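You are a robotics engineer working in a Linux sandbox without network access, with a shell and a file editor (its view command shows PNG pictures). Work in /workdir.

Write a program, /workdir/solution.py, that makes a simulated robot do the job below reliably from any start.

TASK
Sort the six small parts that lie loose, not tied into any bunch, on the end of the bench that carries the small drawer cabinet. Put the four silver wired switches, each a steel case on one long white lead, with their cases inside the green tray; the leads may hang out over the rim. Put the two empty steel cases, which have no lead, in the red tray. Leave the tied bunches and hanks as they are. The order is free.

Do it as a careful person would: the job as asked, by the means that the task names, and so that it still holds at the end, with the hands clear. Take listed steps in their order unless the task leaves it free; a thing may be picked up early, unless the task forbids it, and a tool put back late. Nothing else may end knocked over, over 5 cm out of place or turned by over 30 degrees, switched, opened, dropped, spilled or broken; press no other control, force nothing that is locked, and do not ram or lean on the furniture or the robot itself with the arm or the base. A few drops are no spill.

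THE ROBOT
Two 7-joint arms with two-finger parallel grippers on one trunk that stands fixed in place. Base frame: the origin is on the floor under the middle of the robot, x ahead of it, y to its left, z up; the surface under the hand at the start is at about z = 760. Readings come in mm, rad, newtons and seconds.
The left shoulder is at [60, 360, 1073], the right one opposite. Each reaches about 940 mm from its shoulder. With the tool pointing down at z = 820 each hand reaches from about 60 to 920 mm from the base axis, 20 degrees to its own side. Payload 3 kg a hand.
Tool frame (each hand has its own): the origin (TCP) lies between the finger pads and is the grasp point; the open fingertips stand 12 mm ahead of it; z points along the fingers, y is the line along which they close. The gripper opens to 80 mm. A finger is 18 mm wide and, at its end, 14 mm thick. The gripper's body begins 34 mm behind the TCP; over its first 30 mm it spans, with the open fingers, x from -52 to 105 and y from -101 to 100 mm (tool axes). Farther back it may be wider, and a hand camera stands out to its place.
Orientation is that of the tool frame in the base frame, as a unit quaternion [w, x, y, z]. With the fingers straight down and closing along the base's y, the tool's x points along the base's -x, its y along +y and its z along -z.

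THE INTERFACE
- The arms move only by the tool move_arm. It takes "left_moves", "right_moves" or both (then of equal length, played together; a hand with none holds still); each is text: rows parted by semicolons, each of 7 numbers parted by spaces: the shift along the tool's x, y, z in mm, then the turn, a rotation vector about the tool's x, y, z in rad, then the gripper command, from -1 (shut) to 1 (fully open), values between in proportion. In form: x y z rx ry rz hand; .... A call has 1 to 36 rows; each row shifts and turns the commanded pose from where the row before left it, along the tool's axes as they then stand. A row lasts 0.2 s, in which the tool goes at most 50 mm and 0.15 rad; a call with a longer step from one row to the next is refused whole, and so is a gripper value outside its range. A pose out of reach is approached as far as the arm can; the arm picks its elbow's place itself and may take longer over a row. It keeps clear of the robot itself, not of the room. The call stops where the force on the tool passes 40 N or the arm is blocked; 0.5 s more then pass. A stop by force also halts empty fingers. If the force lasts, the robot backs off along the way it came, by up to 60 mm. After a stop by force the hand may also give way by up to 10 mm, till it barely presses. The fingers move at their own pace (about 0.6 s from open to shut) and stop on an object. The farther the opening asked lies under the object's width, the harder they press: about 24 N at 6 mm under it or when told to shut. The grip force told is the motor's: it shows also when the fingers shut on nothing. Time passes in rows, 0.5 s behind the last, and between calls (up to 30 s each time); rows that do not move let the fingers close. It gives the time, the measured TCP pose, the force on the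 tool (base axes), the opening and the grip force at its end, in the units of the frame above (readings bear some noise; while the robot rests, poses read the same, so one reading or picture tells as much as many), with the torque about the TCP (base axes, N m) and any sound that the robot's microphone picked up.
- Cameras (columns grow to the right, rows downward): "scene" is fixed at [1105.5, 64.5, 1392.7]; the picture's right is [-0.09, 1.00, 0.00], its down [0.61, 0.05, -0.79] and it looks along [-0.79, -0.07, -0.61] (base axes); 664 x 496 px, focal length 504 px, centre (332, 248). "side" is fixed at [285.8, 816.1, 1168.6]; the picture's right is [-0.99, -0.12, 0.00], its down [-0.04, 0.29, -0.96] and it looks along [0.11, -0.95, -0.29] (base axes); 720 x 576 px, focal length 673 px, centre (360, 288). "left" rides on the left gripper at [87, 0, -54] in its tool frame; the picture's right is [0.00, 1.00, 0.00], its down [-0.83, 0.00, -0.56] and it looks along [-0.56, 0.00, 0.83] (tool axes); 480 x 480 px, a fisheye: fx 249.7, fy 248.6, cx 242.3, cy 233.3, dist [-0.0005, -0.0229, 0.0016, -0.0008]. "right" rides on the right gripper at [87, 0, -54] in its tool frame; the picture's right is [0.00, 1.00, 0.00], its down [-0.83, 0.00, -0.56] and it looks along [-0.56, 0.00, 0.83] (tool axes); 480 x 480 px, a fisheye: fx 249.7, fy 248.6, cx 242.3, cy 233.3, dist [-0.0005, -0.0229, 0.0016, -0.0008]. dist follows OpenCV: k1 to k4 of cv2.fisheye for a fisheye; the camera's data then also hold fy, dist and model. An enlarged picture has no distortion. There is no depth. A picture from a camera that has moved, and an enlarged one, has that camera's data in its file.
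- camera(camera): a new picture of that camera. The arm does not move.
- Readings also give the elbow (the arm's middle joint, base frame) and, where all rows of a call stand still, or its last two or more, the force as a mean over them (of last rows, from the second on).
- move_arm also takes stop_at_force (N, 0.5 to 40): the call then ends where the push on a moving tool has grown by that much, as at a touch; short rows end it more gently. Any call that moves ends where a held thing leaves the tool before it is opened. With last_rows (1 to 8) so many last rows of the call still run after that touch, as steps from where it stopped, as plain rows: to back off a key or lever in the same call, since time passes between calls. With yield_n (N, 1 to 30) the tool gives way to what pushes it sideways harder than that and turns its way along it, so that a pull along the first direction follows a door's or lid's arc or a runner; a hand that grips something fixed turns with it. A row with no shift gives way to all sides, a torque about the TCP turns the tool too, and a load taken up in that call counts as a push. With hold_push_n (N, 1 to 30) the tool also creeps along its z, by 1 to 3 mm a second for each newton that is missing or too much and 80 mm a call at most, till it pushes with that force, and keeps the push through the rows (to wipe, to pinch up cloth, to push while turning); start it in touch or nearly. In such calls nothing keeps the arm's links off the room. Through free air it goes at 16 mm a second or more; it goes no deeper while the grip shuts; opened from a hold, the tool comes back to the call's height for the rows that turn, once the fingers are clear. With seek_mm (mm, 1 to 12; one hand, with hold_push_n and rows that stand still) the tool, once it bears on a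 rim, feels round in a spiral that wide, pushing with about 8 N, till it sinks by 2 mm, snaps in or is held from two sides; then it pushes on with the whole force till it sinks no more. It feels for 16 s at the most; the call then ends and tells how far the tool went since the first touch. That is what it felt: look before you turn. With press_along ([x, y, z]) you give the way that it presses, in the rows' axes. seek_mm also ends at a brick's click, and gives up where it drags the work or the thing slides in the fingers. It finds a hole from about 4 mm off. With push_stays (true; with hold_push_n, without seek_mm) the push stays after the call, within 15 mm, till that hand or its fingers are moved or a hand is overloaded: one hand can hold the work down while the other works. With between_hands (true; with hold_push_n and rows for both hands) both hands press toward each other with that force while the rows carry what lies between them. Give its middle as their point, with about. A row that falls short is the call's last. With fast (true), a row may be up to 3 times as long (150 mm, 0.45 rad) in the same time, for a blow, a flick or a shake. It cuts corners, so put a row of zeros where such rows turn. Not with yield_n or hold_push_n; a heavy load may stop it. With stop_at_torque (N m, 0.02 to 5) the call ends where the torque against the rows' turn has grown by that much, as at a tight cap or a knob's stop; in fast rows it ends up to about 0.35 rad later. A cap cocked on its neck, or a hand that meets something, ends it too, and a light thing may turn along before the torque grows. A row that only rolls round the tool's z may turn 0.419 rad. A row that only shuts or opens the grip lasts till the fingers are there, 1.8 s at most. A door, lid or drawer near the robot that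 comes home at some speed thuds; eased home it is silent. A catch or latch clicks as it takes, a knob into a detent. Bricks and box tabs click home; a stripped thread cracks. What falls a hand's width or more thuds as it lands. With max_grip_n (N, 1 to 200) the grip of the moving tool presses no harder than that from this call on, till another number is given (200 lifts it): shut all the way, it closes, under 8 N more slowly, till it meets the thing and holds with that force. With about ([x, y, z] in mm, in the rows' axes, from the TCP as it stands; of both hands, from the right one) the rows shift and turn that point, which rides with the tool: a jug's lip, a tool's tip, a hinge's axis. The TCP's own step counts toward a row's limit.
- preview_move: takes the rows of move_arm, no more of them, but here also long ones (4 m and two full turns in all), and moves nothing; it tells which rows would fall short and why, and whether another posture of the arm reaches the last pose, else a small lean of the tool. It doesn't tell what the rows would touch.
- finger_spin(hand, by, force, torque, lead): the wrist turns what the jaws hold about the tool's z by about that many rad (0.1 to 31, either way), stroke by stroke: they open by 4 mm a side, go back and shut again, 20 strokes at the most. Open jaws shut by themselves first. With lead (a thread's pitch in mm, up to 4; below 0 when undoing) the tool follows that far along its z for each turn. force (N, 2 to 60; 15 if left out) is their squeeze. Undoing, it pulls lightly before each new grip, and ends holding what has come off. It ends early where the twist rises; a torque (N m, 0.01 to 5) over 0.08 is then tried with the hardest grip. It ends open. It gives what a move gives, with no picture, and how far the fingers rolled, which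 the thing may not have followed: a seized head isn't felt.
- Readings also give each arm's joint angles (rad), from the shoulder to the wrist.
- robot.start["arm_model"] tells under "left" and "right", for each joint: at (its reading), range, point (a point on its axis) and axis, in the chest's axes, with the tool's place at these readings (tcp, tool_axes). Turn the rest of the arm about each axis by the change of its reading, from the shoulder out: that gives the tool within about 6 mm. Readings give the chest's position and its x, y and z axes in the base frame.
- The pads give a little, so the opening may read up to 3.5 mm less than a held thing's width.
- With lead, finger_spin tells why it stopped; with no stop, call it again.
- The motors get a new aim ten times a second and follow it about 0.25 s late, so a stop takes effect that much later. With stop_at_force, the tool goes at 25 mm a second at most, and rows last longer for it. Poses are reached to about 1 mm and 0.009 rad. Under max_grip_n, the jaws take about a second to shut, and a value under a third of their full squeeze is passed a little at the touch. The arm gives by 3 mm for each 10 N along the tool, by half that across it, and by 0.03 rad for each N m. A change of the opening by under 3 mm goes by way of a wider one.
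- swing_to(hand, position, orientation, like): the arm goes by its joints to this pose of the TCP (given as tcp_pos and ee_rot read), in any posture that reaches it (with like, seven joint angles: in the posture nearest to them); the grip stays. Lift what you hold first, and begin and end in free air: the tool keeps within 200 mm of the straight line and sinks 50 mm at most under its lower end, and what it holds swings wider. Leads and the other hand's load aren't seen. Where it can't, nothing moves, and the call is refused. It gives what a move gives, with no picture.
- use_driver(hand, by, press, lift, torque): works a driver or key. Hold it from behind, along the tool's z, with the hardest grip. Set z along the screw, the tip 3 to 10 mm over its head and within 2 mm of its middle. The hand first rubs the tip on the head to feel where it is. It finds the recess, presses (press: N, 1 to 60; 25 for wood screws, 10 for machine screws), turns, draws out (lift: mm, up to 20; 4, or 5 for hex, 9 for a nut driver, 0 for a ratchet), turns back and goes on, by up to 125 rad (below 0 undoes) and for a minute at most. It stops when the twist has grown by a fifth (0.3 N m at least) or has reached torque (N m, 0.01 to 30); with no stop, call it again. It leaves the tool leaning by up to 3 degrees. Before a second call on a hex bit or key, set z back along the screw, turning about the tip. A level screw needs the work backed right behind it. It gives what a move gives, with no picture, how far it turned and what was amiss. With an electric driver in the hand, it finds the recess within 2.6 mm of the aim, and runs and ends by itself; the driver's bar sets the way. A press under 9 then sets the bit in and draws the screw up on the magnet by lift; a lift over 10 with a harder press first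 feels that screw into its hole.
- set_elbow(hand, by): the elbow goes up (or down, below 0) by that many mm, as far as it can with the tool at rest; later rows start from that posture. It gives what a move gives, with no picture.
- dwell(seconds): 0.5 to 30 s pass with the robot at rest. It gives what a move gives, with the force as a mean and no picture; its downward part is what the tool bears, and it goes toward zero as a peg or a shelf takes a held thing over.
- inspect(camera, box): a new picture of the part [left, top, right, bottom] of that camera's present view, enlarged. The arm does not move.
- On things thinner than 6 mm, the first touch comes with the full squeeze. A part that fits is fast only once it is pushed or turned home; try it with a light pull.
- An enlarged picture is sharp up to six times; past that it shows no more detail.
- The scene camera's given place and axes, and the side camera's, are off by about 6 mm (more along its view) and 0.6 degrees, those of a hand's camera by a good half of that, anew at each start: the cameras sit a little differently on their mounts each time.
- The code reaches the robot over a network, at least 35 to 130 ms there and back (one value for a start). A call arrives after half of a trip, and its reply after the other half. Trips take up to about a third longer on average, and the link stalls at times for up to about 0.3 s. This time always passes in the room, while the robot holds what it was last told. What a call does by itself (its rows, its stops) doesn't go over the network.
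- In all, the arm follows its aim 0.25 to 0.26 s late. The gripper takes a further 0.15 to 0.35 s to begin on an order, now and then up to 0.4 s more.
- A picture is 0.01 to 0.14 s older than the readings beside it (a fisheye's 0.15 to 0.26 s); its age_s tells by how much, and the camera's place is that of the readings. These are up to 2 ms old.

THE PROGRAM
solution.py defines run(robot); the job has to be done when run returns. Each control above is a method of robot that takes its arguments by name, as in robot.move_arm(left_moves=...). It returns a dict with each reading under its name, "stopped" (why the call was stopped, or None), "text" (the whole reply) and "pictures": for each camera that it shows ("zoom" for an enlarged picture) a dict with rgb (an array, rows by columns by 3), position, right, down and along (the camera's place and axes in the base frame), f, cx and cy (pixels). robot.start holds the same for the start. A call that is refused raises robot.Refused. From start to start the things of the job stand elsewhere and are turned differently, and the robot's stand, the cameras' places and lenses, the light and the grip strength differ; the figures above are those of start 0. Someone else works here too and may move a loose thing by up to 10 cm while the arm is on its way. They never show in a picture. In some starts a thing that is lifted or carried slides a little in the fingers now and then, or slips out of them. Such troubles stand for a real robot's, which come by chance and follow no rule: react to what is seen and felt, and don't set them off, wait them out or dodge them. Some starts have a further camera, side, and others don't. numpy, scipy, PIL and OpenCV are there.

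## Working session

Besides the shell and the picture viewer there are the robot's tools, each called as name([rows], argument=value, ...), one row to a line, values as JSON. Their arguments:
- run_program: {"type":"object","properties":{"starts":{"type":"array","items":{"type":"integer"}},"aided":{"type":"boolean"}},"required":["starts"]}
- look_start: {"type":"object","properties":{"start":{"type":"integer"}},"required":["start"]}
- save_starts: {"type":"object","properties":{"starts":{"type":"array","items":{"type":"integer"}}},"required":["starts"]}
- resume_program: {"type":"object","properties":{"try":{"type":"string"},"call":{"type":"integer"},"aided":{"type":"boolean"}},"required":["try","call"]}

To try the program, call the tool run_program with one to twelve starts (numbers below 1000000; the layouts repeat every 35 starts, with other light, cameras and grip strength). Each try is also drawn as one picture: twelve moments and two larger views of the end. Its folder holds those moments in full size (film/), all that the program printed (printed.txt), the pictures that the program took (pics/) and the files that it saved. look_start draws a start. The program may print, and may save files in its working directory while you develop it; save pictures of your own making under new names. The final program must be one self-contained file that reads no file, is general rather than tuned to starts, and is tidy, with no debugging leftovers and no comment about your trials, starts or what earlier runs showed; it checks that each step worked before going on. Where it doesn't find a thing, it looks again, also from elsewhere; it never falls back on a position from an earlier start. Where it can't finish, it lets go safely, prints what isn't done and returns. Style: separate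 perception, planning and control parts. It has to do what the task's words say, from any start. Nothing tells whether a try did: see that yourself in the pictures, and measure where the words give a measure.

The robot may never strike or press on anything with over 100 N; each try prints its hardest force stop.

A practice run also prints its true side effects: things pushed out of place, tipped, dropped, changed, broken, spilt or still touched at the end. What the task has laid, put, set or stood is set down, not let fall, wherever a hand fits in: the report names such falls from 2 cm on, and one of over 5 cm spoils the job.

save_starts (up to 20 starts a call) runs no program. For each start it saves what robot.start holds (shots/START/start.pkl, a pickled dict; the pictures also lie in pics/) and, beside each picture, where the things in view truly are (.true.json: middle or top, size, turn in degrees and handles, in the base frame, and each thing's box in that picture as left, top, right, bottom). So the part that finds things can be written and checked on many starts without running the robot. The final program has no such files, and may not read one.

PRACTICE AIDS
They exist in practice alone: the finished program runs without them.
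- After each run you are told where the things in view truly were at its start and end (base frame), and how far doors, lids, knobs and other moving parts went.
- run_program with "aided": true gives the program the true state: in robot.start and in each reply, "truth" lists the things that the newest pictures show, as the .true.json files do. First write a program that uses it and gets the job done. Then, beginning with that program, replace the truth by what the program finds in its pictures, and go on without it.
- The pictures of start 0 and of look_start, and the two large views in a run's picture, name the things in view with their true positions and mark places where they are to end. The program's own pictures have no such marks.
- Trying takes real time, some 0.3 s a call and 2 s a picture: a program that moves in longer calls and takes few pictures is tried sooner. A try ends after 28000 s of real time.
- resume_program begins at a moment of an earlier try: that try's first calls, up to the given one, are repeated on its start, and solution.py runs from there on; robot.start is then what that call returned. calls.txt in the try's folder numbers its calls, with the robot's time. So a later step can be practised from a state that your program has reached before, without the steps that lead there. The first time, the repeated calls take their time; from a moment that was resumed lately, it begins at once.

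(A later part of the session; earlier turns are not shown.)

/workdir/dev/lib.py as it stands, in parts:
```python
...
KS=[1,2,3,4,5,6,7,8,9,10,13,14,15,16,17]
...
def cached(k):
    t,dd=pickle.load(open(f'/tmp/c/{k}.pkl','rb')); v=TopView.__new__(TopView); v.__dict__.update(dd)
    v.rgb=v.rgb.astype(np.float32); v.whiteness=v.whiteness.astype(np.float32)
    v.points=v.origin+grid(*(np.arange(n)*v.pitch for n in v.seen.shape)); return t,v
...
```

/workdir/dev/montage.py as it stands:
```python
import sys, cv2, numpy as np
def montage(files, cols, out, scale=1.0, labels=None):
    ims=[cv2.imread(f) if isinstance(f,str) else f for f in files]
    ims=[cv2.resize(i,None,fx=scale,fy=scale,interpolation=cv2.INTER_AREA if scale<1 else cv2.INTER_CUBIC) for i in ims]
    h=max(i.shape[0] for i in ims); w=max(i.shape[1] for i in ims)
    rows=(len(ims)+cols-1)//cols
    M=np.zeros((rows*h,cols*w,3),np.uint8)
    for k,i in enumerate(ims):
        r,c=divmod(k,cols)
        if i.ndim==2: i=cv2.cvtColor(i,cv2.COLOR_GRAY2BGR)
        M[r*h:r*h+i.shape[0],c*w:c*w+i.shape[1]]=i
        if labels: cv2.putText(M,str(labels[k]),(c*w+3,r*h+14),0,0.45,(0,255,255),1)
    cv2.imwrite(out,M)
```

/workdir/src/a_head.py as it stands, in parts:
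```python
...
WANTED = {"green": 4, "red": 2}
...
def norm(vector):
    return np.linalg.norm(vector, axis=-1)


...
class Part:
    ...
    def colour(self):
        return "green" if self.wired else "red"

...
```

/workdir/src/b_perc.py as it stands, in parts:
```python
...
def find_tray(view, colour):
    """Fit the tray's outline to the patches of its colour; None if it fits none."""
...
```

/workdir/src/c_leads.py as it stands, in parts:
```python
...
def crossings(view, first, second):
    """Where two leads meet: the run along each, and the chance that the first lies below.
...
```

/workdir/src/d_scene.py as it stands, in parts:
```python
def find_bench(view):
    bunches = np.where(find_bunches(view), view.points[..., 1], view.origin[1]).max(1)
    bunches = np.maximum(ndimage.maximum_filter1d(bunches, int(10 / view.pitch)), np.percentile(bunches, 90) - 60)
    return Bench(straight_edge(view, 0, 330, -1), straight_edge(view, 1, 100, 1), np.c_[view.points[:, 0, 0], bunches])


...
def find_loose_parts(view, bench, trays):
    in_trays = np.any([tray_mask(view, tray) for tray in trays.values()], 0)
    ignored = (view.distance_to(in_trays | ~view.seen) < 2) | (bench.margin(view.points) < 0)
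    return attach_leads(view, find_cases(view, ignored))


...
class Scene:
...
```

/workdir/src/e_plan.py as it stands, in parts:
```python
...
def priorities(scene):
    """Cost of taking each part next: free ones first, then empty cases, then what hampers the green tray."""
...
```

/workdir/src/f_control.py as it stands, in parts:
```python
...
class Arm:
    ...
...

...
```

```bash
        costs[part] += 2 * ramp(part.score, 0.44, 0.36) * (not part.wired)
        if part.wired:
            costs[part] += 0.2 + 0.4 * ramp(scene.trays["green"].distance(part.lead).min(), -20, 200)
    return costs


def finger_prints(inner, outer):
    """Points that cover both fingers between two distances from the TCP, for a hand at yaw 0."""
    across = np.linspace(inner, outer, 2 + int((outer - inner) / 3))
    return grid(np.linspace(-FINGER_HALF_WIDTH, FINGER_HALF_WIDTH, 7), np.r_[-across, across]).reshape(-1, 2)


@dataclass
class Grasp:
    cost: float
    hand: np.ndarray
    opening: float


def plan_grasps(view, part, scene, reach):
    """Ways to take a case, best first, with the fingers clear of leads, other cases and tray walls."""
    from_leads = view.distance_to(view.leads & (part.distance(view.points) > 1.5))
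    others = [other for other in scene.parts if norm(other.centre - part.centre) > 14]

    def trial(skew, slide, gaps):
        yaw = part.angle + skew + np.pi / 2
        span = CASE_SIZE @ np.abs(unit(skew))
        point, half = part.centre + turned([slide, (gaps[0] - gaps[1]) / 2], yaw), (span + sum(gaps)) / 2
        swept, tips, shanks = (point + turned(finger_prints(half + a, half + b), yaw)
                               for a, b in ((-6, 0), (0, FINGER_TIP), (-6, FINGER_AT_RIM)))
        cost = 3 * abs(wrap(skew, np.pi / 2)) + (1.5 if part.wired else 0.1) * abs(np.sin(skew))
        cost += 0.015 * slide ** 2 + 0.03 * (12 - sum(gaps))
        cost += 2.0 * ramp(view.sample(from_leads, swept).min(), 1.5, 0)
        cost += 0.6 * ramp(view.sample(from_leads, tips).min(), 1.5, 0)
        cost += sum(4 * ramp(other.distance(tips).min(), 3, -3) for other in others)
        cost += sum(8 * ramp(tray.from_walls(shanks).min(), 6, -2) ** 2 for tray in scene.trays.values())
        return Grasp(cost, pose(point, part.floor + FINGER_AHEAD + 1, yaw), 2 * half)

    def within_reach(grasp, half_turns):
        point, z, yaw = grasp.hand[:2], grasp.hand[2], grasp.hand[3] + half_turns * np.pi
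        twist = wrap(yaw - reach.easy_yaw(point))
        leans = np.linspace(-0.25, 0.5, 16)
        hands = pose(point, z + 7 * np.abs(leans), reach.easy_yaw(point) + twist, leans)
        strain = 0.3 * reach.shortfall(hands) + 2 * np.abs(leans) + part.wired * 3 * ramp(abs(twist), 2.1, 2.4)
        return Grasp(grasp.cost + strain.min(), hands[strain.argmin()], grasp.opening)

    grasps = []
    for skew in np.radians(np.arange(-90, 90, 10)):
        trials = (trial(skew, slide, gaps) for slide in (0, -3, 3, -6, 6) for gaps in product((6, 3), repeat=2))
        best = min(trials, key=lambda grasp: grasp.cost)
        grasps += [within_reach(best, half_turns) for half_turns in (0, 1)]
    return sorted(grasps, key=lambda grasp: grasp.cost)


def lead_in_hand(part, hand):
    """A part's lead at full length, as a hand at yaw 0 would hold it; the lead keeps its shape."""
    if not part.wired:
        return None
    onward = unit(heading(part.lead[-1] - part.lead[-10:][0]))
    whole = resampled(np.vstack([part.lead, part.lead[-1] + LEAD_LENGTH * onward]), 2 * LEAD_STEP)
    return turned(whole[:int(LEAD_LENGTH / 2 / LEAD_STEP)] - hand[:2], -hand[3])


def lead_cost(leads, tray, scene):
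    """Cost of laying a lead: it shouldn't lever its case up, touch the robot or cover what is left."""
    lever = 2 * LEAD_STEP * (tray.distance(leads) > -TRAY_WALL).argmax(-1)
    overhang = (leads[..., 1] > scene.bench.end).mean(-1)
    cost = (3 + 3 * overhang) * ramp(lever, 105, 30) ** 2 + 0.8 * overhang
    cost += 10 * ramp(leads[..., 10:, 0].min(-1), ROBOT_FRONT_X + 50, ROBOT_FRONT_X)
    cost += 5 * ramp(leads[..., 30:, 0].min(-1), scene.bench.near + 110, scene.bench.near)
    cost += 2 * ramp(tray.distance(leads[..., 35:, :]).min(-1), 30, 0)
    cost += 0.5 * ramp(scene.bench.from_bunches(leads).min(-1), 20, -40)
    red_open = any(not part.wired for part in scene.parts)
    cost += (2.5 if red_open else 0.8) * ramp(scene.trays["red"].distance(leads).min(-1), 30, -10)
    for part in scene.parts:
        cost += 3 * ramp(part.distance(leads).min(-1), 70, 15)
        if part.wired:
            gaps, index = cKDTree(part.lead).query(leads, distance_upper_bound=40)
            cost += (ramp(gaps, 40, 5) * (0.7 + 1.8 * ramp(index * LEAD_STEP, 300, 60))).max(-1)
    return cost


@dataclass
class Placement:
    cost: float
    hand: np.ndarray
    approach: list


def plan_placement(lead, contents, scene, reach, refused=()):
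    """Where and how turned to set a held case down in a tray, and the way down to there."""
    tray, view = contents.tray, contents.view
    spots = tray.centre + turned(grid(np.arange(-54, 55, 6), np.arange(-39, 40, 6)).reshape(-1, 2), tray.angle)
    yaws = reach.easy_yaw(tray.centre) + np.linspace(-2.6, 2.6, 41)
    hands = pose(spots[:, None], TRAY_FLOOR_Z + FINGER_AHEAD, yaws).reshape(-1, 5)

    def placed(points):
        return hands[:, None, :2] + turned(points, hands[:, 3:4])

    half = CASE_SIZE[0] / 2 + RELEASE_GAP
    corners = grid([-1, 1], [-1, 1]).reshape(-1, 2) * [FINGER_HALF_WIDTH + 2, half + FINGER_AT_RIM]
    room = -tray.distance(placed(corners)).max(-1) - TRAY_WALL
    hands, room = hands[room > 4], room[room > 4]
    prints = placed(finger_prints(0, half + FINGER_TIP))
    cost = ramp(room, 9, 3) + 0.3 * reach.shortfall(hands) - 0.008 * norm(hands[:, :2] - tray.centre)
    cost += 4 * ramp(view.sample(contents.from_cases, prints).min(-1), 7, 0)
    cost += (ramp(view.sample(contents.from_leads, prints), 5, 0) * (0.8 + ramp(tray.distance(prints), -40, -10))).max(-1)
    for hand in refused:
        cost += 4 * ramp(norm(hands[:, :2] - hand[:2]), 30, 10)
    if lead is None:
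        cost += ramp(room, 16, 4)
        stages = [pose(hands[:, :2], CLEAR_Z, hands[:, 3])]
    else:
        leads = placed(lead)
        cost += lead_cost(leads, tray, scene)
        outward = leads[:, -1] - hands[:, :2]
        outward *= ramp(scene.bench.end - 40 - hands[:, 1:2], 0, np.maximum(LAYING_ARC[0][1] * outward[:, 1:], 1))
        stages = [pose(hands[:, :2] + share * outward, hands[:, 2] + up, hands[:, 3]) for up, share in LAYING_ARC]
    cost += 0.3 * np.max([reach.shortfall(stage) for stage in stages], 0)
    best = cost.argmin()
    return Placement(cost[best], hands[best], [stage[best] for stage in stages])


def turning_point(start, bench, reach):
    """The place nearest to `start`, well over the bench, at which a hanging lead can be swung round."""
    points = grid(np.arange(380, 640, 10.0), np.arange(-200, 200, 10.0)).reshape(-1, 2)
    strain = reach.shortfall(pose(points, HANGING_Z, reach.easy_yaw(points))) + (100 - bench.margin(points)).clip(0)
    return points[np.argmin(norm(points - start) + 10 * strain)]


EOF
cat > src/f_control.py <<'EOF'
# ---------------------------------------------------------------- control

FULL_OPENING = 80.0
ROW_TURN, ROWS_PER_CALL = 0.13, 36


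class Setback(Exception):
    """A step did not work, and the bench has to be looked at afresh."""


def tool_axes(yaw, lean):
    return Rotation.from_euler("ZY", [yaw, np.pi + lean])


class Arm:
    """One arm with its gripper and its camera."""

    def __init__(self, robot, side):
        self.robot, self.side, self.reach = robot, side, Reach(side)
        self.opening, self.holding = FULL_OPENING, False
        self.sight_error, self.calibrated = np.zeros(2), False
        self.read(robot.start)
        self.lens, self.lens_tcp, self.lens_axes = robot.start["pictures"][side], self.hand[:3], self.axes
        self.camera_offset = (tool_axes(0, LOOK_LEAN) * self.axes.inv()).apply(self.lens["position"] - self.hand[:3])

    def read(self, reply):
        position = np.array(reply[f"{self.side}_tcp_pos"], float)
        self.axes = Rotation.from_quat(np.roll(reply[f"{self.side}_ee_rot"], -1))
        self.width = reply[f"{self.side}_width"]
        x_axis, y_axis, _ = self.axes.as_matrix().T
        rough = self.reach.bearing(position[:2]) + self.reach.sign * reply[f"{self.side}_joint angles"][6]
        self.hand = np.r_[position, rough + wrap(heading(y_axis) - np.pi / 2 - rough), np.arcsin(x_axis[2])]

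    def play(self, rows, **options):
        """Run rows of shifts and turns; False if the robot stopped short."""
        grip = 2 * self.opening / FULL_OPENING - 1
        for first in range(0, len(rows), ROWS_PER_CALL):
            text = ";".join(" ".join(f"{v:.4f}" for v in (*row, grip)) for row in rows[first:first + ROWS_PER_CALL])
            reply = self.robot.move_arm(**{f"{self.side}_moves": text}, **options)
            self.read(reply)
            NOTE(self, reply)  # DBG
            if reply["stopped"]:
                return False
        return True

    def follow(self, waypoints, step, **options):
        rows, hand, axes = [], self.hand, self.axes
        for goal in waypoints:
            count = int(max(norm((goal - hand)[:3]) / step, norm((goal - hand)[3:]) / ROW_TURN)) + 1
            for ahead in np.linspace(hand, goal, count + 1)[1:]:
                turn = axes.inv() * tool_axes(*ahead[3:])
                rows.append(np.r_[axes.inv().apply((ahead - hand)[:3]), turn.as_rotvec()])
                hand, axes = ahead, axes * turn
        return self.play(rows + [np.zeros(6)] * 2, **options)

    def travel(self, *waypoints, step=45.0):
        """Move through free air, and make sure that the hand arrives with what it holds."""
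        goal = waypoints[-1]
        for _ in range(2):
            finished = self.follow(waypoints, step)
            self.check_hold()
            if norm((goal - self.hand)[:3]) < 4 and norm((goal - self.hand)[3:]) < 0.05:
                return
            LOG("  short", goal.round(2), self.hand.round(2))  # DBG
            if not finished:
                break
            waypoints = [goal]
        raise Setback("the hand did not get where it should")

    def lower(self, goal, force):
        """Go down slowly till the hand touches; returns the height left above the goal."""
        self.follow([goal], 5.0, stop_at_force=force)
        self.check_hold()
        return self.hand[2] - goal[2]

    def rise(self, z, step=30.0):
        if self.hand[2] < z - 5:
            self.follow([raised(self.hand, z)], step)

    def set_opening(self, opening):
        self.opening, self.holding = opening, False
        self.play([np.zeros(6)] * 2)

    def shut(self):
        self.set_opening(0.0)
        self.holding = self.width > CASE_HEIGHT / 2

    def release(self):
        self.set_opening(self.width + 2 * RELEASE_GAP + 1)
        self.rise(CLEAR_Z, step=15.0)

    def check_hold(self):
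        if self.holding and self.width < CASE_HEIGHT / 2:
            self.holding = False
            raise Setback("the part slipped out of the fingers")

    def go_over(self, goal):
        """Reach a pose with an empty hand, keeping above the trays."""
        self.rise(CLEAR_Z)
        self.opening = FULL_OPENING
        self.travel(goal)

    def park(self):
        rest = pose([380.0, 520.0 * self.reach.sign], HANGING_Z, 0.0)
        if norm(rest - self.hand) > 10:
            self.go_over(rest)

    def hover(self, point, z, yaw=None):
        """Put the camera at height z above a point."""
        self.go_over(self.reach.viewpoint(point, z, self.camera_offset, self.hand[3] if yaw is None else yaw))

    def look(self, centre, half, pitch, z, tiles=1):
        """A top view of a patch at height z, joined from tiles x tiles enlarged pictures."""
        self.read(self.robot.dwell(seconds=0.5))
        ring = at_height(centre + half * unit(np.linspace(0, 2 * np.pi, 48)), z)
        pixels = project(self.lens, self.lens_tcp + (self.lens_axes * self.axes.inv()).apply(ring - self.hand[:3]))
        cuts = np.linspace(pixels.min(0), pixels.max(0), tiles + 1)
        pictures = []
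        for i, j in sorted(product(range(tiles), repeat=2), key=lambda ij: norm(np.array(ij) - (tiles - 1) / 2)):
            box = np.clip([cuts[i, 0] - 4, cuts[j, 1] - 4, cuts[i + 1, 0] + 4, cuts[j + 1, 1] + 4], 0, len(self.lens["rgb"]))
            picture = self.robot.inspect(camera=self.side, box=[int(edge) for edge in box])["pictures"]["zoom"]
            pictures.append({**picture, "position": picture["position"] - np.r_[turned(self.sight_error, self.hand[3]), 0]})
        KEEP(pictures, centre, half, pitch, z)  # DBG
        return TopView(pictures, centre, half, pitch, z)


EOF
cat > src/g_job.py <<'EOF'
# ---------------------------------------------------------------- the job

SURVEY_EYES = ((460.0, 10.0, 1330.0), (360.0, -90.0, 1330.0), (380.0, 110.0, 1330.0), (520.0, 60.0, 1290.0))
TRAY_EYE_Z, CLOSE_EYE_Z = TRAY_RIM_Z + 240, BENCH_Z + 210
MAX_ROUNDS, MAX_TRIES = 30, 4


class Sorter:
    """Looks at the bench, moves one part, and looks again, till the trays hold what they should."""

    def __init__(self, robot):
        self.robot = robot
        self.arms = [Arm(robot, "left"), Arm(robot, "right")]
        self.bench = None
        self.counts = dict.fromkeys(WANTED, 0)
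        self.failures = []

    def use(self, arm):
        for other in self.arms:
            if other is not arm:
                other.park()
        return arm

    def arm_for(self, tray, *points):
        """The arm that best reaches a tray and the given points; the other one is parked."""
        points = np.vstack([tray.centre + 35 * unit(np.arange(8) * np.pi / 4), *points])
        return self.use(min(self.arms, key=lambda arm: arm.reach.shortfall(
            pose(points, TRAY_FLOOR_Z + FINGER_AHEAD, arm.reach.easy_yaw(points))).max()))

    def tries_at(self, part):
        return sum(weight for point, weight in self.failures if norm(point - part.centre) < 12)

    def survey(self, eye):
        arm = self.use(self.arms[0])
        arm.hover(np.array(eye[:2]), eye[2], yaw=0.0)
        view = arm.look(WORK_CENTRE, WORK_HALF, 0.5, BENCH_Z + CASE_HEIGHT, tiles=3)
        trays = {colour: find_tray(view, colour) for colour in WANTED}
        if None in trays.values():
            SHOW("lost", view)  # DBG
            return None
        self.bench = self.bench or find_bench(view)
        parts = [part for part in find_loose_parts(view, self.bench, trays) if self.tries_at(part) < MAX_TRIES]
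        SHOW("survey", view, parts, trays.values(), bench=self.bench)  # DBG
        return Scene(view, self.bench, trays, parts)

    def look_into(self, arm, scene, colour, yaw=None):
        """Measure a tray and its contents from straight above."""
        centre = scene.trays[colour].centre
        arm.hover(centre, TRAY_EYE_Z, yaw)
        view = arm.look(centre, 125.0, 0.4, TRAY_FLOOR_Z + CASE_HEIGHT)
        tray = find_tray(view, colour)
        if tray is None:
            SHOW("lost", view)  # DBG
            raise Setback(f"the {colour} tray is not where it was")
        contents = Contents(view, tray, colour)
        scene.trays[colour], self.counts[colour] = tray, len(contents.cases)
        SHOW("tray", view, contents.cases, [tray], mask=contents.from_cases == 0)  # DBG
        return contents

    def calibrate(self, arm, scene):
        """Find the camera's sideways error: it changes sign when the hand makes a half turn."""
        bearing = arm.reach.bearing(scene.trays["red"].centre)
        centres, turns = [], []
        for yaw in (bearing + np.pi / 2, bearing - np.pi / 2):
            centres.append(self.look_into(arm, scene, "red", yaw).tray.centre)
            turns.append(turned(np.eye(2), arm.hand[3]).T)
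        error = np.linalg.lstsq(turns[0] - turns[1], centres[0] - centres[1], rcond=None)[0]
        LOG("  calibration", arm.side, error.round(1))  # DBG
        if norm(error) > 15:
            raise Setback("the red tray moved while it was measured")
        arm.sight_error, arm.calibrated = error, True
        scene.trays["red"].centre = centres[1] - turns[1] @ error

    def look_at(self, arm, guess):
        """A close view of a part, and the part as it shows there (None if it does not)."""
        arm.hover(guess.centre, CLOSE_EYE_Z)
        view = arm.look(guess.centre, 55.0, 0.25, guess.floor + CASE_HEIGHT)
        part = examine(view, guess)
        SHOW("close", view, [part] if part else [])  # DBG
        return view, part

    def sort_next(self, scene):
        """Move the part that is safest to take. A close look may show that another should go first."""
        costs = {part: cost + self.tries_at(part) for part, cost in priorities(scene).items()}
        LOG("  costs", [(p.colour[0], p.centre.round().tolist(), round(float(c), 2)) for p, c in costs.items()])  # DBG
        examined = set()
        while True:
            guess = min(costs, key=costs.get)
            arm = self.arm_for(scene.trays[guess.colour], guess.centre)
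            if not arm.calibrated:
                self.calibrate(arm, scene)
            contents = self.look_into(arm, scene, guess.colour)
            view, part = self.look_at(arm, guess)
            if part is None:
                self.failures.append((guess.centre, 1 if guess.score > 0.44 else MAX_TRIES / 2))
                raise Setback("no part lies where one was seen")
            grasps = plan_grasps(view, part, scene, arm.reach)
            if guess not in examined:
                examined.add(guess)
                costs[guess] += max(grasps[0].cost - 0.5, 0) + 2 * (part.wired != guess.wired)
            if costs[guess] <= min(costs.values()):
                break
        if part.wired != guess.wired:
            contents = self.look_into(arm, scene, part.colour)
        elif part.wired and abs(wrap(heading(part.lead[0] - part.centre) - heading(guess.lead[0] - guess.centre))) < 0.6:
            part.lead = guess.lead + part.centre - guess.centre
        rest = replace(scene, parts=[other for other in scene.parts if other is not guess])
        grasps = grasps[2 * int(self.tries_at(guess) // 2):][:2]
        self.failures.append((guess.centre, 1))
        self.transfer(arm, part, grasps, contents, rest)
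        self.failures.pop()
        self.look_into(arm, scene, part.colour)

    def transfer(self, arm, part, grasps, contents, scene):
        plans = [(grasp, plan_placement(lead_in_hand(part, grasp.hand), contents, scene, arm.reach)) for grasp in grasps]
        grasp, placement = min(plans, key=lambda plan: plan[0].cost + plan[1].cost
                               + 0.03 * abs(plan[0].hand[3] - plan[1].hand[3]))
        PLAN(arm, part, grasp, placement, scene)  # DBG
        self.pick(arm, grasp)
        try:
            self.carry(arm, part, placement.hand)
            self.place(arm, part, lead_in_hand(part, grasp.hand), placement, contents, scene)
        finally:
            if arm.holding:
                self.carry(arm, part, grasp.hand)
                arm.travel(raised(grasp.hand, CLEAR_Z), step=20.0)
                arm.lower(grasp.hand, 4.0)
                arm.release()

    def pick(self, arm, grasp):
        arm.opening = grasp.opening
        arm.travel(raised(grasp.hand, CLEAR_Z), raised(grasp.hand, TRAY_RIM_Z + 30), step=30.0)
        if arm.lower(grasp.hand, 5.0) > 4.5:
            raise Setback("the fingers met something above the part")
        arm.shut()
        LOG("  picked", arm.hand.round(2), arm.width)  # DBG
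        if not any(-3.5 < arm.width - size < 0.8 for size in (*CASE_SIZE, CASE_HEIGHT)):
            arm.set_opening(grasp.opening)
            raise Setback("the fingers did not shut on a case alone")

    def carry(self, arm, part, goal):
        """Lift the held part till any lead hangs free, and bring it above a pose."""
        if part.wired:
            middle = turning_point(arm.hand[:2], self.bench, arm.reach)
            arm.travel(raised(arm.hand, max(arm.hand[2], CLEAR_Z)), pose(middle, HANGING_Z, arm.hand[3]), step=20.0)
            arm.travel(pose(middle, HANGING_Z, goal[3]), raised(goal, HANGING_Z), step=30.0)
        else:
            arm.travel(raised(arm.hand, CLEAR_Z - 40), raised(goal, CLEAR_Z), step=30.0)

    def place(self, arm, part, lead, placement, contents, scene):
        """Set the held case down on the tray's floor, after a check that the tray is still there."""
        refused = []
        for _ in range(MAX_TRIES):
            view = arm.glance(contents.tray.centre, 220.0, 0.8, TRAY_FLOOR_Z + CASE_HEIGHT)
            tray = find_tray(view, part.colour)
            SHOW("glance", view, [], [tray] if tray else [])  # DBG
            moved = tray is None or norm(tray.centre - contents.tray.centre) + 80 * abs(wrap(tray.angle - contents.tray.angle, np.pi)) > 8
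            if moved or refused:
                scene.trays[part.colour] = tray or contents.tray
                contents = self.look_into(arm, scene, part.colour)
                placement = plan_placement(lead, contents, scene, arm.reach, refused)
                arm.travel(raised(placement.hand, arm.hand[2]), step=30.0)
            arm.travel(*placement.approach, raised(placement.hand, TRAY_RIM_Z + 30), step=20.0)
            if arm.lower(placement.hand, 3.0) < 13:
                LOG("  placed", arm.hand.round(2), arm.width)  # DBG
                arm.release()
                return
            refused.append(placement.hand)
            arm.travel(raised(placement.hand, HANGING_Z if part.wired else CLEAR_Z), step=20.0)
        raise Setback("no free spot was found in the tray")

    def strays(self, scene):
        """Count the cases in both trays; returns those that lie in the wrong one."""
        contents = {colour: self.look_into(self.arms[0], scene, colour) for colour in WANTED}
        if self.counts == WANTED:
            return []
        seen = [(colour, self.look_at(self.arms[0], case)[1]) for colour in WANTED for case in contents[colour].cases]
        return [part for colour, part in seen if part and part.colour != colour
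                and self.counts[part.colour] < WANTED[part.colour] and self.tries_at(part) < MAX_TRIES]

    def sort_all(self):
        """True once nothing lies loose and both trays are seen to hold their parts."""
        fruitless = 0
        for _ in range(MAX_ROUNDS):
            try:
                scene = self.survey(SURVEY_EYES[fruitless])
                if scene and not scene.parts:
                    scene.parts = self.strays(scene)
                    if self.counts == WANTED:
                        return True
                if scene and scene.parts:
                    fruitless = 0
                    self.sort_next(scene)
                else:
                    fruitless += 1
                    if fruitless == len(SURVEY_EYES):
                        break
            except (Setback, self.robot.Refused) as trouble:
                print(f"Looking again: {trouble}.")
                LOG("SETBACK", trouble)  # DBG
        return False

    def withdraw(self):
        """Set down whatever is still held, and take both hands clear."""
        for arm in self.arms:
            if arm.holding:
                arm.lower(raised(arm.hand, BENCH_Z + FINGER_AHEAD), 4.0)
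                arm.release()
            arm.rise(HANGING_Z)


def run(robot):
    START(robot)  # DBG
    sorter = Sorter(robot)
    try:
        done = sorter.sort_all()
    finally:
        sorter.withdraw()
    if done:
        print("Done: four wired switches are in the green tray and two empty cases in the red tray.")
    else:
        print(f"Not done: {sorter.counts['green']} of 4 wired switches were seen in the green tray "
              f"and {sorter.counts['red']} of 2 empty cases in the red tray.")
EOF
python3 - <<'EOF'
s=open('/workdir/src/f_control.py').read()
a=s.index('    def go_over'); 
s=s[:a]+'''    def go_over(self, goal):
        """Reach a pose while keeping above the trays; empty fingers open to clear the camera's view."""
        self.rise(CLEAR_Z)
        if not self.holding:
            self.opening = FULL_OPENING
        self.travel(goal)

    def park(self):
        rest = pose([380.0, 520.0 * self.reach.sign], HANGING_Z, 0.0)
        if norm(rest - self.hand) > 10:
            self.go_over(rest)

    def hover(self, point, z, yaw=None):
        """Put the camera at height z above a point, without lowering a held part."""
        if self.holding:
            z = max(z, self.hand[2] + self.camera_offset[2])
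        self.go_over(self.reach.viewpoint(point, z, self.camera_offset, self.hand[3] if yaw is None else yaw))

    def top_view(self, pictures, *patch):
        error = np.r_[turned(self.sight_error, self.hand[3]), 0]
        KEEP(pictures, error, *patch)  # DBG
        return TopView([{**picture, "position": picture["position"] - error} for picture in pictures], *patch)

    def glance(self, centre, half, pitch, z):
        """A coarse top view of a patch at height z, from one wide picture."""
        return self.top_view([self.robot.camera(camera=self.side)["pictures"][self.side]], centre, half, pitch, z)

    def look(self, centre, half, pitch, z, tiles=1):
        """A sharp top view of a patch at height z, joined from tiles x tiles enlarged pictures."""
        self.read(self.robot.dwell(seconds=0.5))
        ring = at_height(centre + half * unit(np.linspace(0, 2 * np.pi, 48)), z)
        pixels = project(self.lens, self.lens_tcp + (self.lens_axes * self.axes.inv()).apply(ring - self.hand[:3]))
        overlap = 4
        pixels = pixels.clip(overlap, len(self.lens["rgb"]) - overlap)
        columns, rows = np.linspace(pixels.min(0), pixels.max(0), tiles + 1).astype(int).T.tolist()
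        pictures = []
        for i, j in sorted(product(range(tiles), repeat=2), key=lambda ij: norm(np.array(ij) - (tiles - 1) / 2)):
            box = [columns[i] - overlap, rows[j] - overlap, columns[i + 1] + overlap, rows[j + 1] + overlap]
            pictures.append(self.robot.inspect(camera=self.side, box=box)["pictures"]["zoom"])
        return self.top_view(pictures, centre, half, pitch, z)


'''
open('/workdir/src/f_control.py','w').write(s)
EOF
cat > src/z_debug.py <<'EOF'


import pickle, time
_S = dict(n=0, t=0.0, truth=[], robot=None)
def LOG(*a):
    with open('dbg.txt', 'a') as f: print('%5.0f' % _S['t'], *a, file=f)
def START(robot):
    np.set_printoptions(suppress=True, linewidth=200)
    _S['robot'] = robot
    for name in ('inspect', 'camera'):
        def wrapped(_f=getattr(robot, name), **k):
            r = _f(**k); _S['truth'] += r.get('truth') or []; return r
        try: setattr(robot, name, wrapped)
        except Exception as e: LOG('nowrap', e)
def NOTE(arm, reply):
    _S['t'] = reply['t']
    snd = [l for l in reply['text'].split('\n') if 'sound' in l]
    if reply['stopped'] or snd: LOG('   stop', arm.side, arm.hand.round(2), arm.width, str(reply['stopped'])[:120], snd)
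def KEEP(pictures, error, *patch):
    _S['n'] += 1
    _S['seen'] = list({(t['name'], tuple(t.get('centre', t.get('top')))): t for t in _S['truth']}.values()); _S['truth'] = []
    P = [{**{k: v for k, v in p.items() if k != 'rgb'}, 'position': p['position'] - error, 'png': cv2.imencode('.png', p['rgb'])[1]} for p in pictures]
    pickle.dump((P, patch, _S['seen']), open('v%03d.pkl' % _S['n'], 'wb'))
def _px(v, p): return np.int32(np.round((np.asarray(p) - v.origin)[..., ::-1] / v.pitch))
def _box(im, v, c, a, half, col, t=1):
    cv2.polylines(im, [_px(v, c + turned(np.array([[1, 1], [1, -1], [-1, -1], [-1, 1]]) * half, a))], True, col, t)
def _err(c, a, names):
    T = [t for t in _S['seen'] if any(n in t['name'] for n in names) and 'yaw' in t and 'bunch' not in t['name'] and 'lead' not in t['name']]
    if not T: return ''
    t = min(T, key=lambda t: norm(np.array(t.get('centre', t.get('top'))[:2]) - c))
    return '%s(%.0f,%.0f,%.0fd)' % (t['name'][0], *(c - np.array(t.get('centre', t.get('top'))[:2])), np.degrees(wrap(a - np.radians(t['yaw']), np.pi)))
def SHOW(name, v, parts=(), trays=(), bench=None, mask=None):
    im = np.clip(v.rgb[..., ::-1], 0, 255).astype(np.uint8).copy(); th = 2 if name == 'survey' else 1
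    for p in parts:
        _box(im, v, p.centre, p.angle, p.size / 2, (0, 255, 0) if p.wired else (0, 0, 255), th)
        if p.wired:
            for q in p.lead[::3]: cv2.circle(im, tuple(_px(v, q).tolist()), 2, (255, 0, 255), -1)
    for t in trays: _box(im, v, t.centre, t.angle, TRAY_HALF, (255, 255, 0), th)
    if mask is not None: cv2.drawContours(im, cv2.findContours(mask.astype(np.uint8), cv2.RETR_LIST, cv2.CHAIN_APPROX_NONE)[0], -1, (0, 255, 255), 1)
    if bench: cv2.drawContours(im, cv2.findContours((bench.margin(v.points) > 0).astype(np.uint8), cv2.RETR_LIST, cv2.CHAIN_APPROX_NONE)[0], -1, (255, 100, 0), 2)
    if name == 'survey': _S['im'] = im.copy(); im = cv2.resize(im, None, fx=0.5, fy=0.5, interpolation=cv2.INTER_AREA)
    cv2.imwrite('d%03d_%s.jpg' % (_S['n'], name), im)
    LOG('%03d' % _S['n'], name.upper() if name == 'survey' else name, ' '.join('%s%.2f[%.0f,%.0f]%s' % (p.colour[0], p.score, *p.centre, _err(p.centre, p.angle, ('switch', 'case'))) for p in parts), '|', ' '.join('[%.0f,%.0f]' % tuple(t.centre) + _err(t.centre, t.angle, ('tray',)) for t in trays), (bench.near, bench.end) if bench else '')
    if name == 'survey' and _S['seen']: LOG('    truth', ' '.join('%s[%d,%d,%d t%d]' % (t['name'][0], *t['centre'], t.get('tilt', 0)) for t in _S['seen'] if t['name'] in ('wired switch', 'steel case')))
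def PLAN(arm, part, grasp, placement, scene):
    LOG('  plan', arm.side, part.colour, 'grasp %.2f' % grasp.cost, grasp.hand.round(2), round(grasp.opening), 'place %.2f' % placement.cost, placement.hand.round(2))
    im, v = _S['im'].copy(), scene.view
    for h, o in ((grasp.hand, grasp.opening), (placement.hand, 32)):
        for s in (-1, 1): _box(im, v, h[:2] + turned([0, s * (o / 2 + 8)], h[3]), h[3], np.array([10, 8]), (0, 255, 255), 2)
    if part.wired: cv2.polylines(im, [_px(v, placement.hand[:2] + turned(lead_in_hand(part, grasp.hand), placement.hand[3]))], False, (0, 255, 255), 2)
    cv2.imwrite('d%03d_plan.jpg' % _S['n'], cv2.resize(im, None, fx=0.5, fy=0.5, interpolation=cv2.INTER_AREA))
EOF
cat > build.sh <<'EOF'
#!/bin/bash
# ./build.sh dev | final
cd /workdir
if [ "$1" = final ]; then cat src/[a-y]_*.py | grep -v '# DBG$' > solution.py; else cat src/[a-z]_*.py > solution.py; fi
python3 -c "exec(open('/workdir/solution.py').read())" && wc -l solution.py
EOF
chmod +x build.sh; ./build.sh dev
cat >> dev/lib.py <<'EOF'
def LOG(*a): print(*a)
def view_of(path):
    P,patch,T=pickle.load(open(path,'rb')); return TopView([dec(p) for p in P],*patch),T
CASE_TOP_Z=768.
EOF
python3 dev/t2.py 1 4 7 8 13 17; df -h /workdir | tail -1
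```

```text
1118 solution.py
== 1
/dev/vda        252G  2.2G   79G   3% /Traceback (most recent call last):
  File "/workdir/dev/t2.py", line 11, in <module>
    cs=[with_lead(v,fit_case(v,np.array(p['centre'][:2]),10,hidden)) for p in P]
        ^^^^^^^^^
NameError: name 'with_lead' is not defined
```

```bash
cd /workdir; wc -l src/*; cat > dev/t2.py <<'EOF'
exec(open('/workdir/dev/lib.py').read())
for k in (list(map(int,sys.argv[1:])) or KS):
    t,v=cached(k)
    t0=time.time()
    trays={c:find_tray(v,c) for c in WANTED}; bench=find_bench(v); parts=find_loose_parts(v,bench,trays)
    P=[x for x in t if x['name'] in('wired switch','steel case')]
    def idx(p):
        d=[norm(np.array(x['centre'][:2])-p.centre) for x in P]; return int(np.argmin(d)) if min(d)<15 else -1
    parts.sort(key=idx)
    sc=Scene(v,bench,trays,parts); pr=priorities(sc)
    print('==',k,bench.near,bench.end,' '.join(f"{idx(p)}{p.colour[0]}({p.score:.2f}):{pr[p]:.2f}" for p in parts),round(time.time()-t0,1))
    print('  ',' '.join(f"{idx(A)}<{idx(B)}@{a:.0f},{b:.0f}:{p:.2f}" for A,B in combinations([p for p in parts if p.wired],2) for a,b,p in crossings(v,A.lead,B.lead)))
EOF
python3 dev/t2.py
```

```text
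  119 src/a_head.py
  205 src/b_perc.py
  103 src/c_leads.py
   71 src/d_scene.py
  208 src/e_plan.py
  138 src/f_control.py
  223 src/g_job.py
   51 src/z_debug.py
 1118 total
== 1 201.0 189.0 0r(0.63):2.82 1r(0.66):0.00 2g(0.60):2.26 3g(0.65):5.00 4g(0.51):1.15 5g(0.50):0.60 5.8
   2<3@257,137:0.13 2<4@214,20:0.99 3<4@64,64:0.99
== 2 199.5 292.5 0r(0.65):0.00 1r(0.56):0.74 2g(0.51):0.56 3g(0.51):1.18 4g(0.68):0.25 5g(0.45):0.50 4.7
   3<5@246,251:0.98
== 3 206.5 290.0 0r(0.63):0.00 1r(0.62):0.00 2g(0.55):0.51 3g(0.48):1.16 4g(0.51):0.38 5g(0.46):8.16 6.1
   2<5@166,0:0.00 3<4@187,346:0.79
== 4 203.5 295.5 0r(0.60):0.00 1r(0.57):0.00 2g(0.59):1.51 3g(0.53):0.56 4g(0.54):6.78 5g(0.55):0.53 7.1
   2<4@113,14:0.50
== 5 203.0 240.5 0r(0.65):0.00 1r(0.64):0.95 2g(0.64):0.51 3g(0.65):0.85 4g(0.70):2.27 5g(0.82):0.71 6.4
   3<5@341,243:0.88 4<5@106,162:0.87
== 6 209.0 190.5 0r(0.61):0.00 1r(0.55):15.00 2g(0.52):0.51 3g(0.50):1.96 4g(0.57):1.10 5g(0.46):0.38 6.4
   2<4@166,354:0.01 3<4@104,317:0.98
== 7 202.5 198.0 0r(0.65):0.00 1r(0.65):1.50 2g(0.51):0.39 3g(0.53):2.95 4g(0.64):0.39 5g(0.44):5.27 6.9
   3<5@103,22:0.98
== 8 251.0 299.0 0r(0.60):0.00 1r(0.56):0.00 2g(0.63):3.52 3g(0.43):6.69 4g(0.64):1.10 5g(0.53):2.54 7.4
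   2<3@114,2:0.15 2<3@295,240:0.98 2<4@110,310:0.99 2<5@295,112:0.98 3<4@3,315:1.00 3<5@142,15:0.47
== 9 249.0 251.0 0r(0.64):0.00 1r(0.63):0.00 2g(0.59):0.87 3g(0.47):1.52 4g(0.51):0.76 5g(0.50):0.51 7.0
   2<3@311,14:0.97 3<4@355,218:0.81
== 10 203.0 244.0 0r(0.62):0.00 1r(0.61):1.50 2g(0.53):2.48 3g(0.55):6.49 4g(0.51):0.65 5g(0.55):0.90 6.8
   2<3@28,354:0.02 2<4@161,98:0.98 3<5@308,3:0.98
== 13 202.5 245.0 0r(0.62):0.00 1r(0.66):0.00 2g(0.52):1.02 3g(0.60):4.21 4g(0.70):0.45 5g(0.50):0.41 7.3
   2<3@8,37:0.01 2<3@222,266:0.02
== 14 171.0 298.5 0r(0.66):0.00 1r(0.54):1.50 2g(0.80):3.08 3g(0.57):1.10 4g(0.68):1.40 5g(0.65):0.23 6.8
   2<4@327,236:0.99 2<5@59,198:0.98
== 15 196.5 249.0 0r(0.63):0.00 1r(0.53):0.00 2g(0.72):1.16 3g(0.45):0.44 4g(0.64):0.60 5g(0.55):0.98 7.1
   
== 16 201.5 194.0 0r(0.58):0.00 1r(0.62):0.00 2g(0.51):0.90 3g(0.51):0.54 4g(0.49):0.35 5g(0.82):0.21 6.7
   
== 17 171.0 296.0 0r(0.55):0.00 1r(0.62):0.00 2g(0.59):1.87 3g(0.72):5.56 4g(0.55):0.57 5g(0.60):2.42 6.2
   2<3@316,356:0.06 2<5@82,2:0.52 3<4@128,134:0.98 3<5@104,107:0.98
```

run_program(starts=[0,1,13], aided=true)

```text
start 0: the program ran to its end; ended at 693 s after 381 calls; force stops 0; side effects: none; picture: runs/009_start0/film.png
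truly, at the start (base frame, mm): steel case middle [415.0, -118.0, 764.0], turned -118.0 degrees; red parts tray top [267.0, -118.0, 763.0], turned -115.0 degrees; steel case middle [731.0, -63.0, 764.0], turned 84.0 degrees; wired switch middle [406.0, -41.0, 764.0], turned 20.0 degrees; green parts tray top [260.0, 74.0, 763.0], turned 99.0 degrees; wired switch middle [548.0, -74.0, 764.0], turned 140.0 degrees; wired switch middle [437.0, 164.0, 764.0], turned 150.0 degrees; wired switch middle [506.0, 91.0, 766.0], turned 21.0 degrees; switch lead middle [523.0, -254.0, 771.0]; long switch bunch middle [607.0, -392.0, 780.0], turned -90.0 degrees; thin green wire hank middle [721.0, -337.0, 772.0], turned -90.0 degrees; long switch bunch middle [704.0, -458.0, 786.0], turned -90.0 degrees; long switch bunch middle [599.0, -499.0, 779.0], turned -90.0 degrees; switch lead middle [387.0, -137.0, 762.0]; switch lead middle [448.0, 226.0, 713.0]; long switch bunch middle [574.0, -582.0, 777.0], turned -90.0 degrees
truly, at the end (base frame, mm): steel case middle [286.0, -141.0, 768.0], turned -114.0 degrees; red parts tray top [267.0, -118.0, 763.0], turned -116.0 degrees; steel case middle [253.0, -105.0, 768.0], turned -29.0 degrees; wired switch middle [262.0, 57.0, 773.0], turned 92.0 degrees; green parts tray top [260.0, 74.0, 763.0], turned 99.0 degrees; wired switch middle [250.0, 109.0, 771.0], turned -164.0 degrees; wired switch middle [229.0, 54.0, 770.0], turned -61.0 degrees; wired switch middle [506.0, 95.0, 766.0], turned 33.0 degrees; switch lead middle [385.0, -8.0, 787.0]; parts tray middle [267.0, -118.0, 780.0], turned -116.0 degrees; switch lead middle [345.0, 3.0, 781.0]; green cord middle [417.0, -720.0, 810.0]; long switch bunch middle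 [574.0, -582.0, 777.0], turned -90.0 degrees; long switch bunch middle [599.0, -499.0, 779.0], turned -90.0 degrees; white sleeve bunch middle [439.0, -746.0, 817.0], turned -76.0 degrees; parts tray middle [260.0, 74.0, 780.0], turned 99.0 degrees
truly, parts that move: second third small parts cabinet drawer slides from 0 (shut) to 125 (open) mm: 0 at the start, 0 to 0 on the way, 0 at the end; third third small parts cabinet drawer slides from 0 (shut) to 125 (open) mm: 0 at the start, 0 to 0 on the way, 0 at the end; bottom third small parts cabinet drawer slides from 0 (shut) to 125 (open) mm: 0 at the start, 0 to 0 on the way, 0 at the end; second left small parts cabinet drawer slides from 0 (shut) to 125 (open) mm: 0 at the start, 0 to 0 on the way, 0 at the end; third left small parts cabinet drawer slides from 0 (shut) to 125 (open) mm: 0 at the start, 0 to 0 on the way, 0 at the end; second right small parts cabinet drawer slides from 0 (shut) to 125 (open) mm: 0 at the start, 0 to 0 on the way, 0 at the end; third right small parts cabinet drawer slides from 0 (shut) to 125 (open) mm: 0 at the start, 0 to 0 on the way, 0 at the end; bottom right small parts cabinet drawer slides from 0 (shut) to 125 (open) mm: 0 at the start, 0 to 0 on the way, 0 at the end
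Looking again: the hand did not get where it should.
Looking again: the green tray is not where it was.
Looking again: the hand did not get where it should.
Looking again: the green tray is not where it was.
Looking again: the green tray is not where it was.
Looking again: the green tray is not where it was.
Done: four wired switches are in the green tray and two empty cases in the red tray.

start 1: the program ran to its end; ended at 456 s after 249 calls; force stops 0; side effects: none; picture: runs/009_start1/film.png
truly, at the start (base frame, mm): steel case middle [618.0, -22.0, 764.0], turned -158.0 degrees; red parts tray top [326.0, -103.0, 763.0], turned 26.0 degrees; steel case middle [493.0, -221.0, 764.0], turned -118.0 degrees; wired switch middle [564.0, 172.0, 764.0], turned 148.0 degrees; green parts tray top [301.0, 112.0, 763.0], turned -129.0 degrees; wired switch middle [570.0, 11.0, 764.0], turned -54.0 degrees; wired switch middle [559.0, -75.0, 764.0], turned -17.0 degrees; wired switch middle [484.0, -139.0, 764.0], turned 159.0 degrees; switch lead middle [433.0, -301.0, 800.0]; long switch bunch middle [607.0, -392.0, 780.0], turned -90.0 degrees; switch lead middle [574.0, -124.0, 765.0]; thin green wire hank middle [721.0, -337.0, 772.0], turned -90.0 degrees; long switch bunch middle [704.0, -458.0, 786.0], turned -90.0 degrees; parts tray middle [301.0, 112.0, 780.0], turned -129.0 degrees; long switch bunch middle [599.0, -499.0, 779.0], turned -90.0 degrees; switch lead middle [563.0, -4.0, 764.0]
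truly, at the end (base frame, mm): steel case middle [312.0, -89.0, 768.0], turned 23.0 degrees; red parts tray top [327.0, -103.0, 763.0], turned 26.0 degrees; steel case middle [327.0, -129.0, 768.0], turned -151.0 degrees; wired switch middle [284.0, 145.0, 771.0], turned -123.0 degrees; green parts tray top [301.0, 112.0, 763.0], turned -129.0 degrees; wired switch middle [323.0, 153.0, 778.0], turned 122.0 degrees; wired switch middle [283.0, 98.0, 771.0], turned 20.0 degrees; wired switch middle [297.0, 44.0, 773.0], turned 161.0 degrees; parts tray middle [327.0, -103.0, 780.0], turned 26.0 degrees; green cord middle [417.0, -720.0, 810.0]; long switch bunch middle [574.0, -582.0, 777.0], turned -90.0 degrees; long switch bunch middle [599.0, -499.0, 779.0], turned -90.0 degrees; white sleeve bunch middle [439.0, -746.0, 817.0], turned -76.0 degrees; long switch bunch middle [607.0, -392.0, 780.0], turned -90.0 degrees; green cord middle [530.0, -690.0, 777.0]; long switch bunch middle [590.0, -692.0, 781.0], turned -90.0 degrees
truly, parts that move: third third small parts cabinet drawer slides from 0 (shut) to 125 (open) mm: 0 at the start, 0 to 0 on the way, 0 at the end; second third small parts cabinet drawer slides from 0 (shut) to 125 (open) mm: 0 at the start, 0 to 0 on the way, 0 at the end; third second small parts cabinet drawer slides from 0 (shut) to 125 (open) mm: 0 at the start, 0 to 0 on the way, 0 at the end; second second small parts cabinet drawer slides from 0 (shut) to 125 (open) mm: 0 at the start, 0 to 0 on the way, 0 at the end
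Done: four wired switches are in the green tray and two empty cases in the red tray.

start 13: the program ran to its end; ended at 544 s after 273 calls; force stops 0; side effects: none; picture: runs/009_start13/film.png
truly, at the start (base frame, mm): steel case middle [605.0, 102.0, 764.0], turned 47.0 degrees; red parts tray top [443.0, -60.0, 763.0], turned -13.0 degrees; steel case middle [347.0, -165.0, 764.0], turned -105.0 degrees; wired switch middle [554.0, 64.0, 764.0], turned 166.0 degrees; green parts tray top [306.0, 173.0, 763.0], turned -50.0 degrees; wired switch middle [509.0, 55.0, 764.0], turned -99.0 degrees; wired switch middle [292.0, -26.0, 764.0], turned 147.0 degrees; wired switch middle [473.0, 201.0, 772.0], turned -42.0 degrees; switch lead middle [551.0, -120.0, 769.0]; thin green wire hank middle [721.0, -288.0, 772.0], turned -90.0 degrees; switch lead middle [562.0, -87.0, 765.0]; long switch bunch middle [607.0, -343.0, 780.0], turned -90.0 degrees; parts tray middle [306.0, 173.0, 780.0], turned -50.0 degrees; long switch bunch middle [704.0, -408.0, 786.0], turned -90.0 degrees; parts tray middle [443.0, -60.0, 780.0], turned -13.0 degrees; switch lead middle [522.0, 273.0, 634.0]
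truly, at the end (base frame, mm): steel case middle [445.0, -92.0, 768.0], turned -11.0 degrees; red parts tray top [443.0, -60.0, 763.0], turned -13.0 degrees; steel case middle [442.0, -31.0, 768.0], turned 169.0 degrees; wired switch middle [315.0, 153.0, 771.0], turned -96.0 degrees; green parts tray top [307.0, 174.0, 763.0], turned -50.0 degrees; wired switch middle [270.0, 169.0, 770.0], turned -48.0 degrees; wired switch middle [278.0, 221.0, 769.0], turned -144.0 degrees; wired switch middle [299.0, 180.0, 771.0], turned -52.0 degrees; green cord middle [417.0, -670.0, 810.0]; white sleeve bunch middle [439.0, -696.0, 817.0], turned -76.0 degrees; parts tray middle [443.0, -60.0, 780.0], turned -13.0 degrees; long switch bunch middle [574.0, -532.0, 777.0], turned -90.0 degrees; switch lead middle [407.0, 115.0, 796.0]; long switch bunch middle [599.0, -449.0, 779.0], turned -90.0 degrees; green cord middle [530.0, -640.0, 777.0]; long switch bunch middle [590.0, -642.0, 781.0], turned -90.0 degrees
truly, parts that move: third second small parts cabinet drawer slides from 0 (shut) to 125 (open) mm: 0 at the start, 0 to 0 on the way, 0 at the end; second second small parts cabinet drawer slides from 0 (shut) to 125 (open) mm: 0 at the start, 0 to 0 on the way, 0 at the end
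Looking again: the green tray is not where it was.
Done: four wired switches are in the green tray and two empty cases in the red tray.
```

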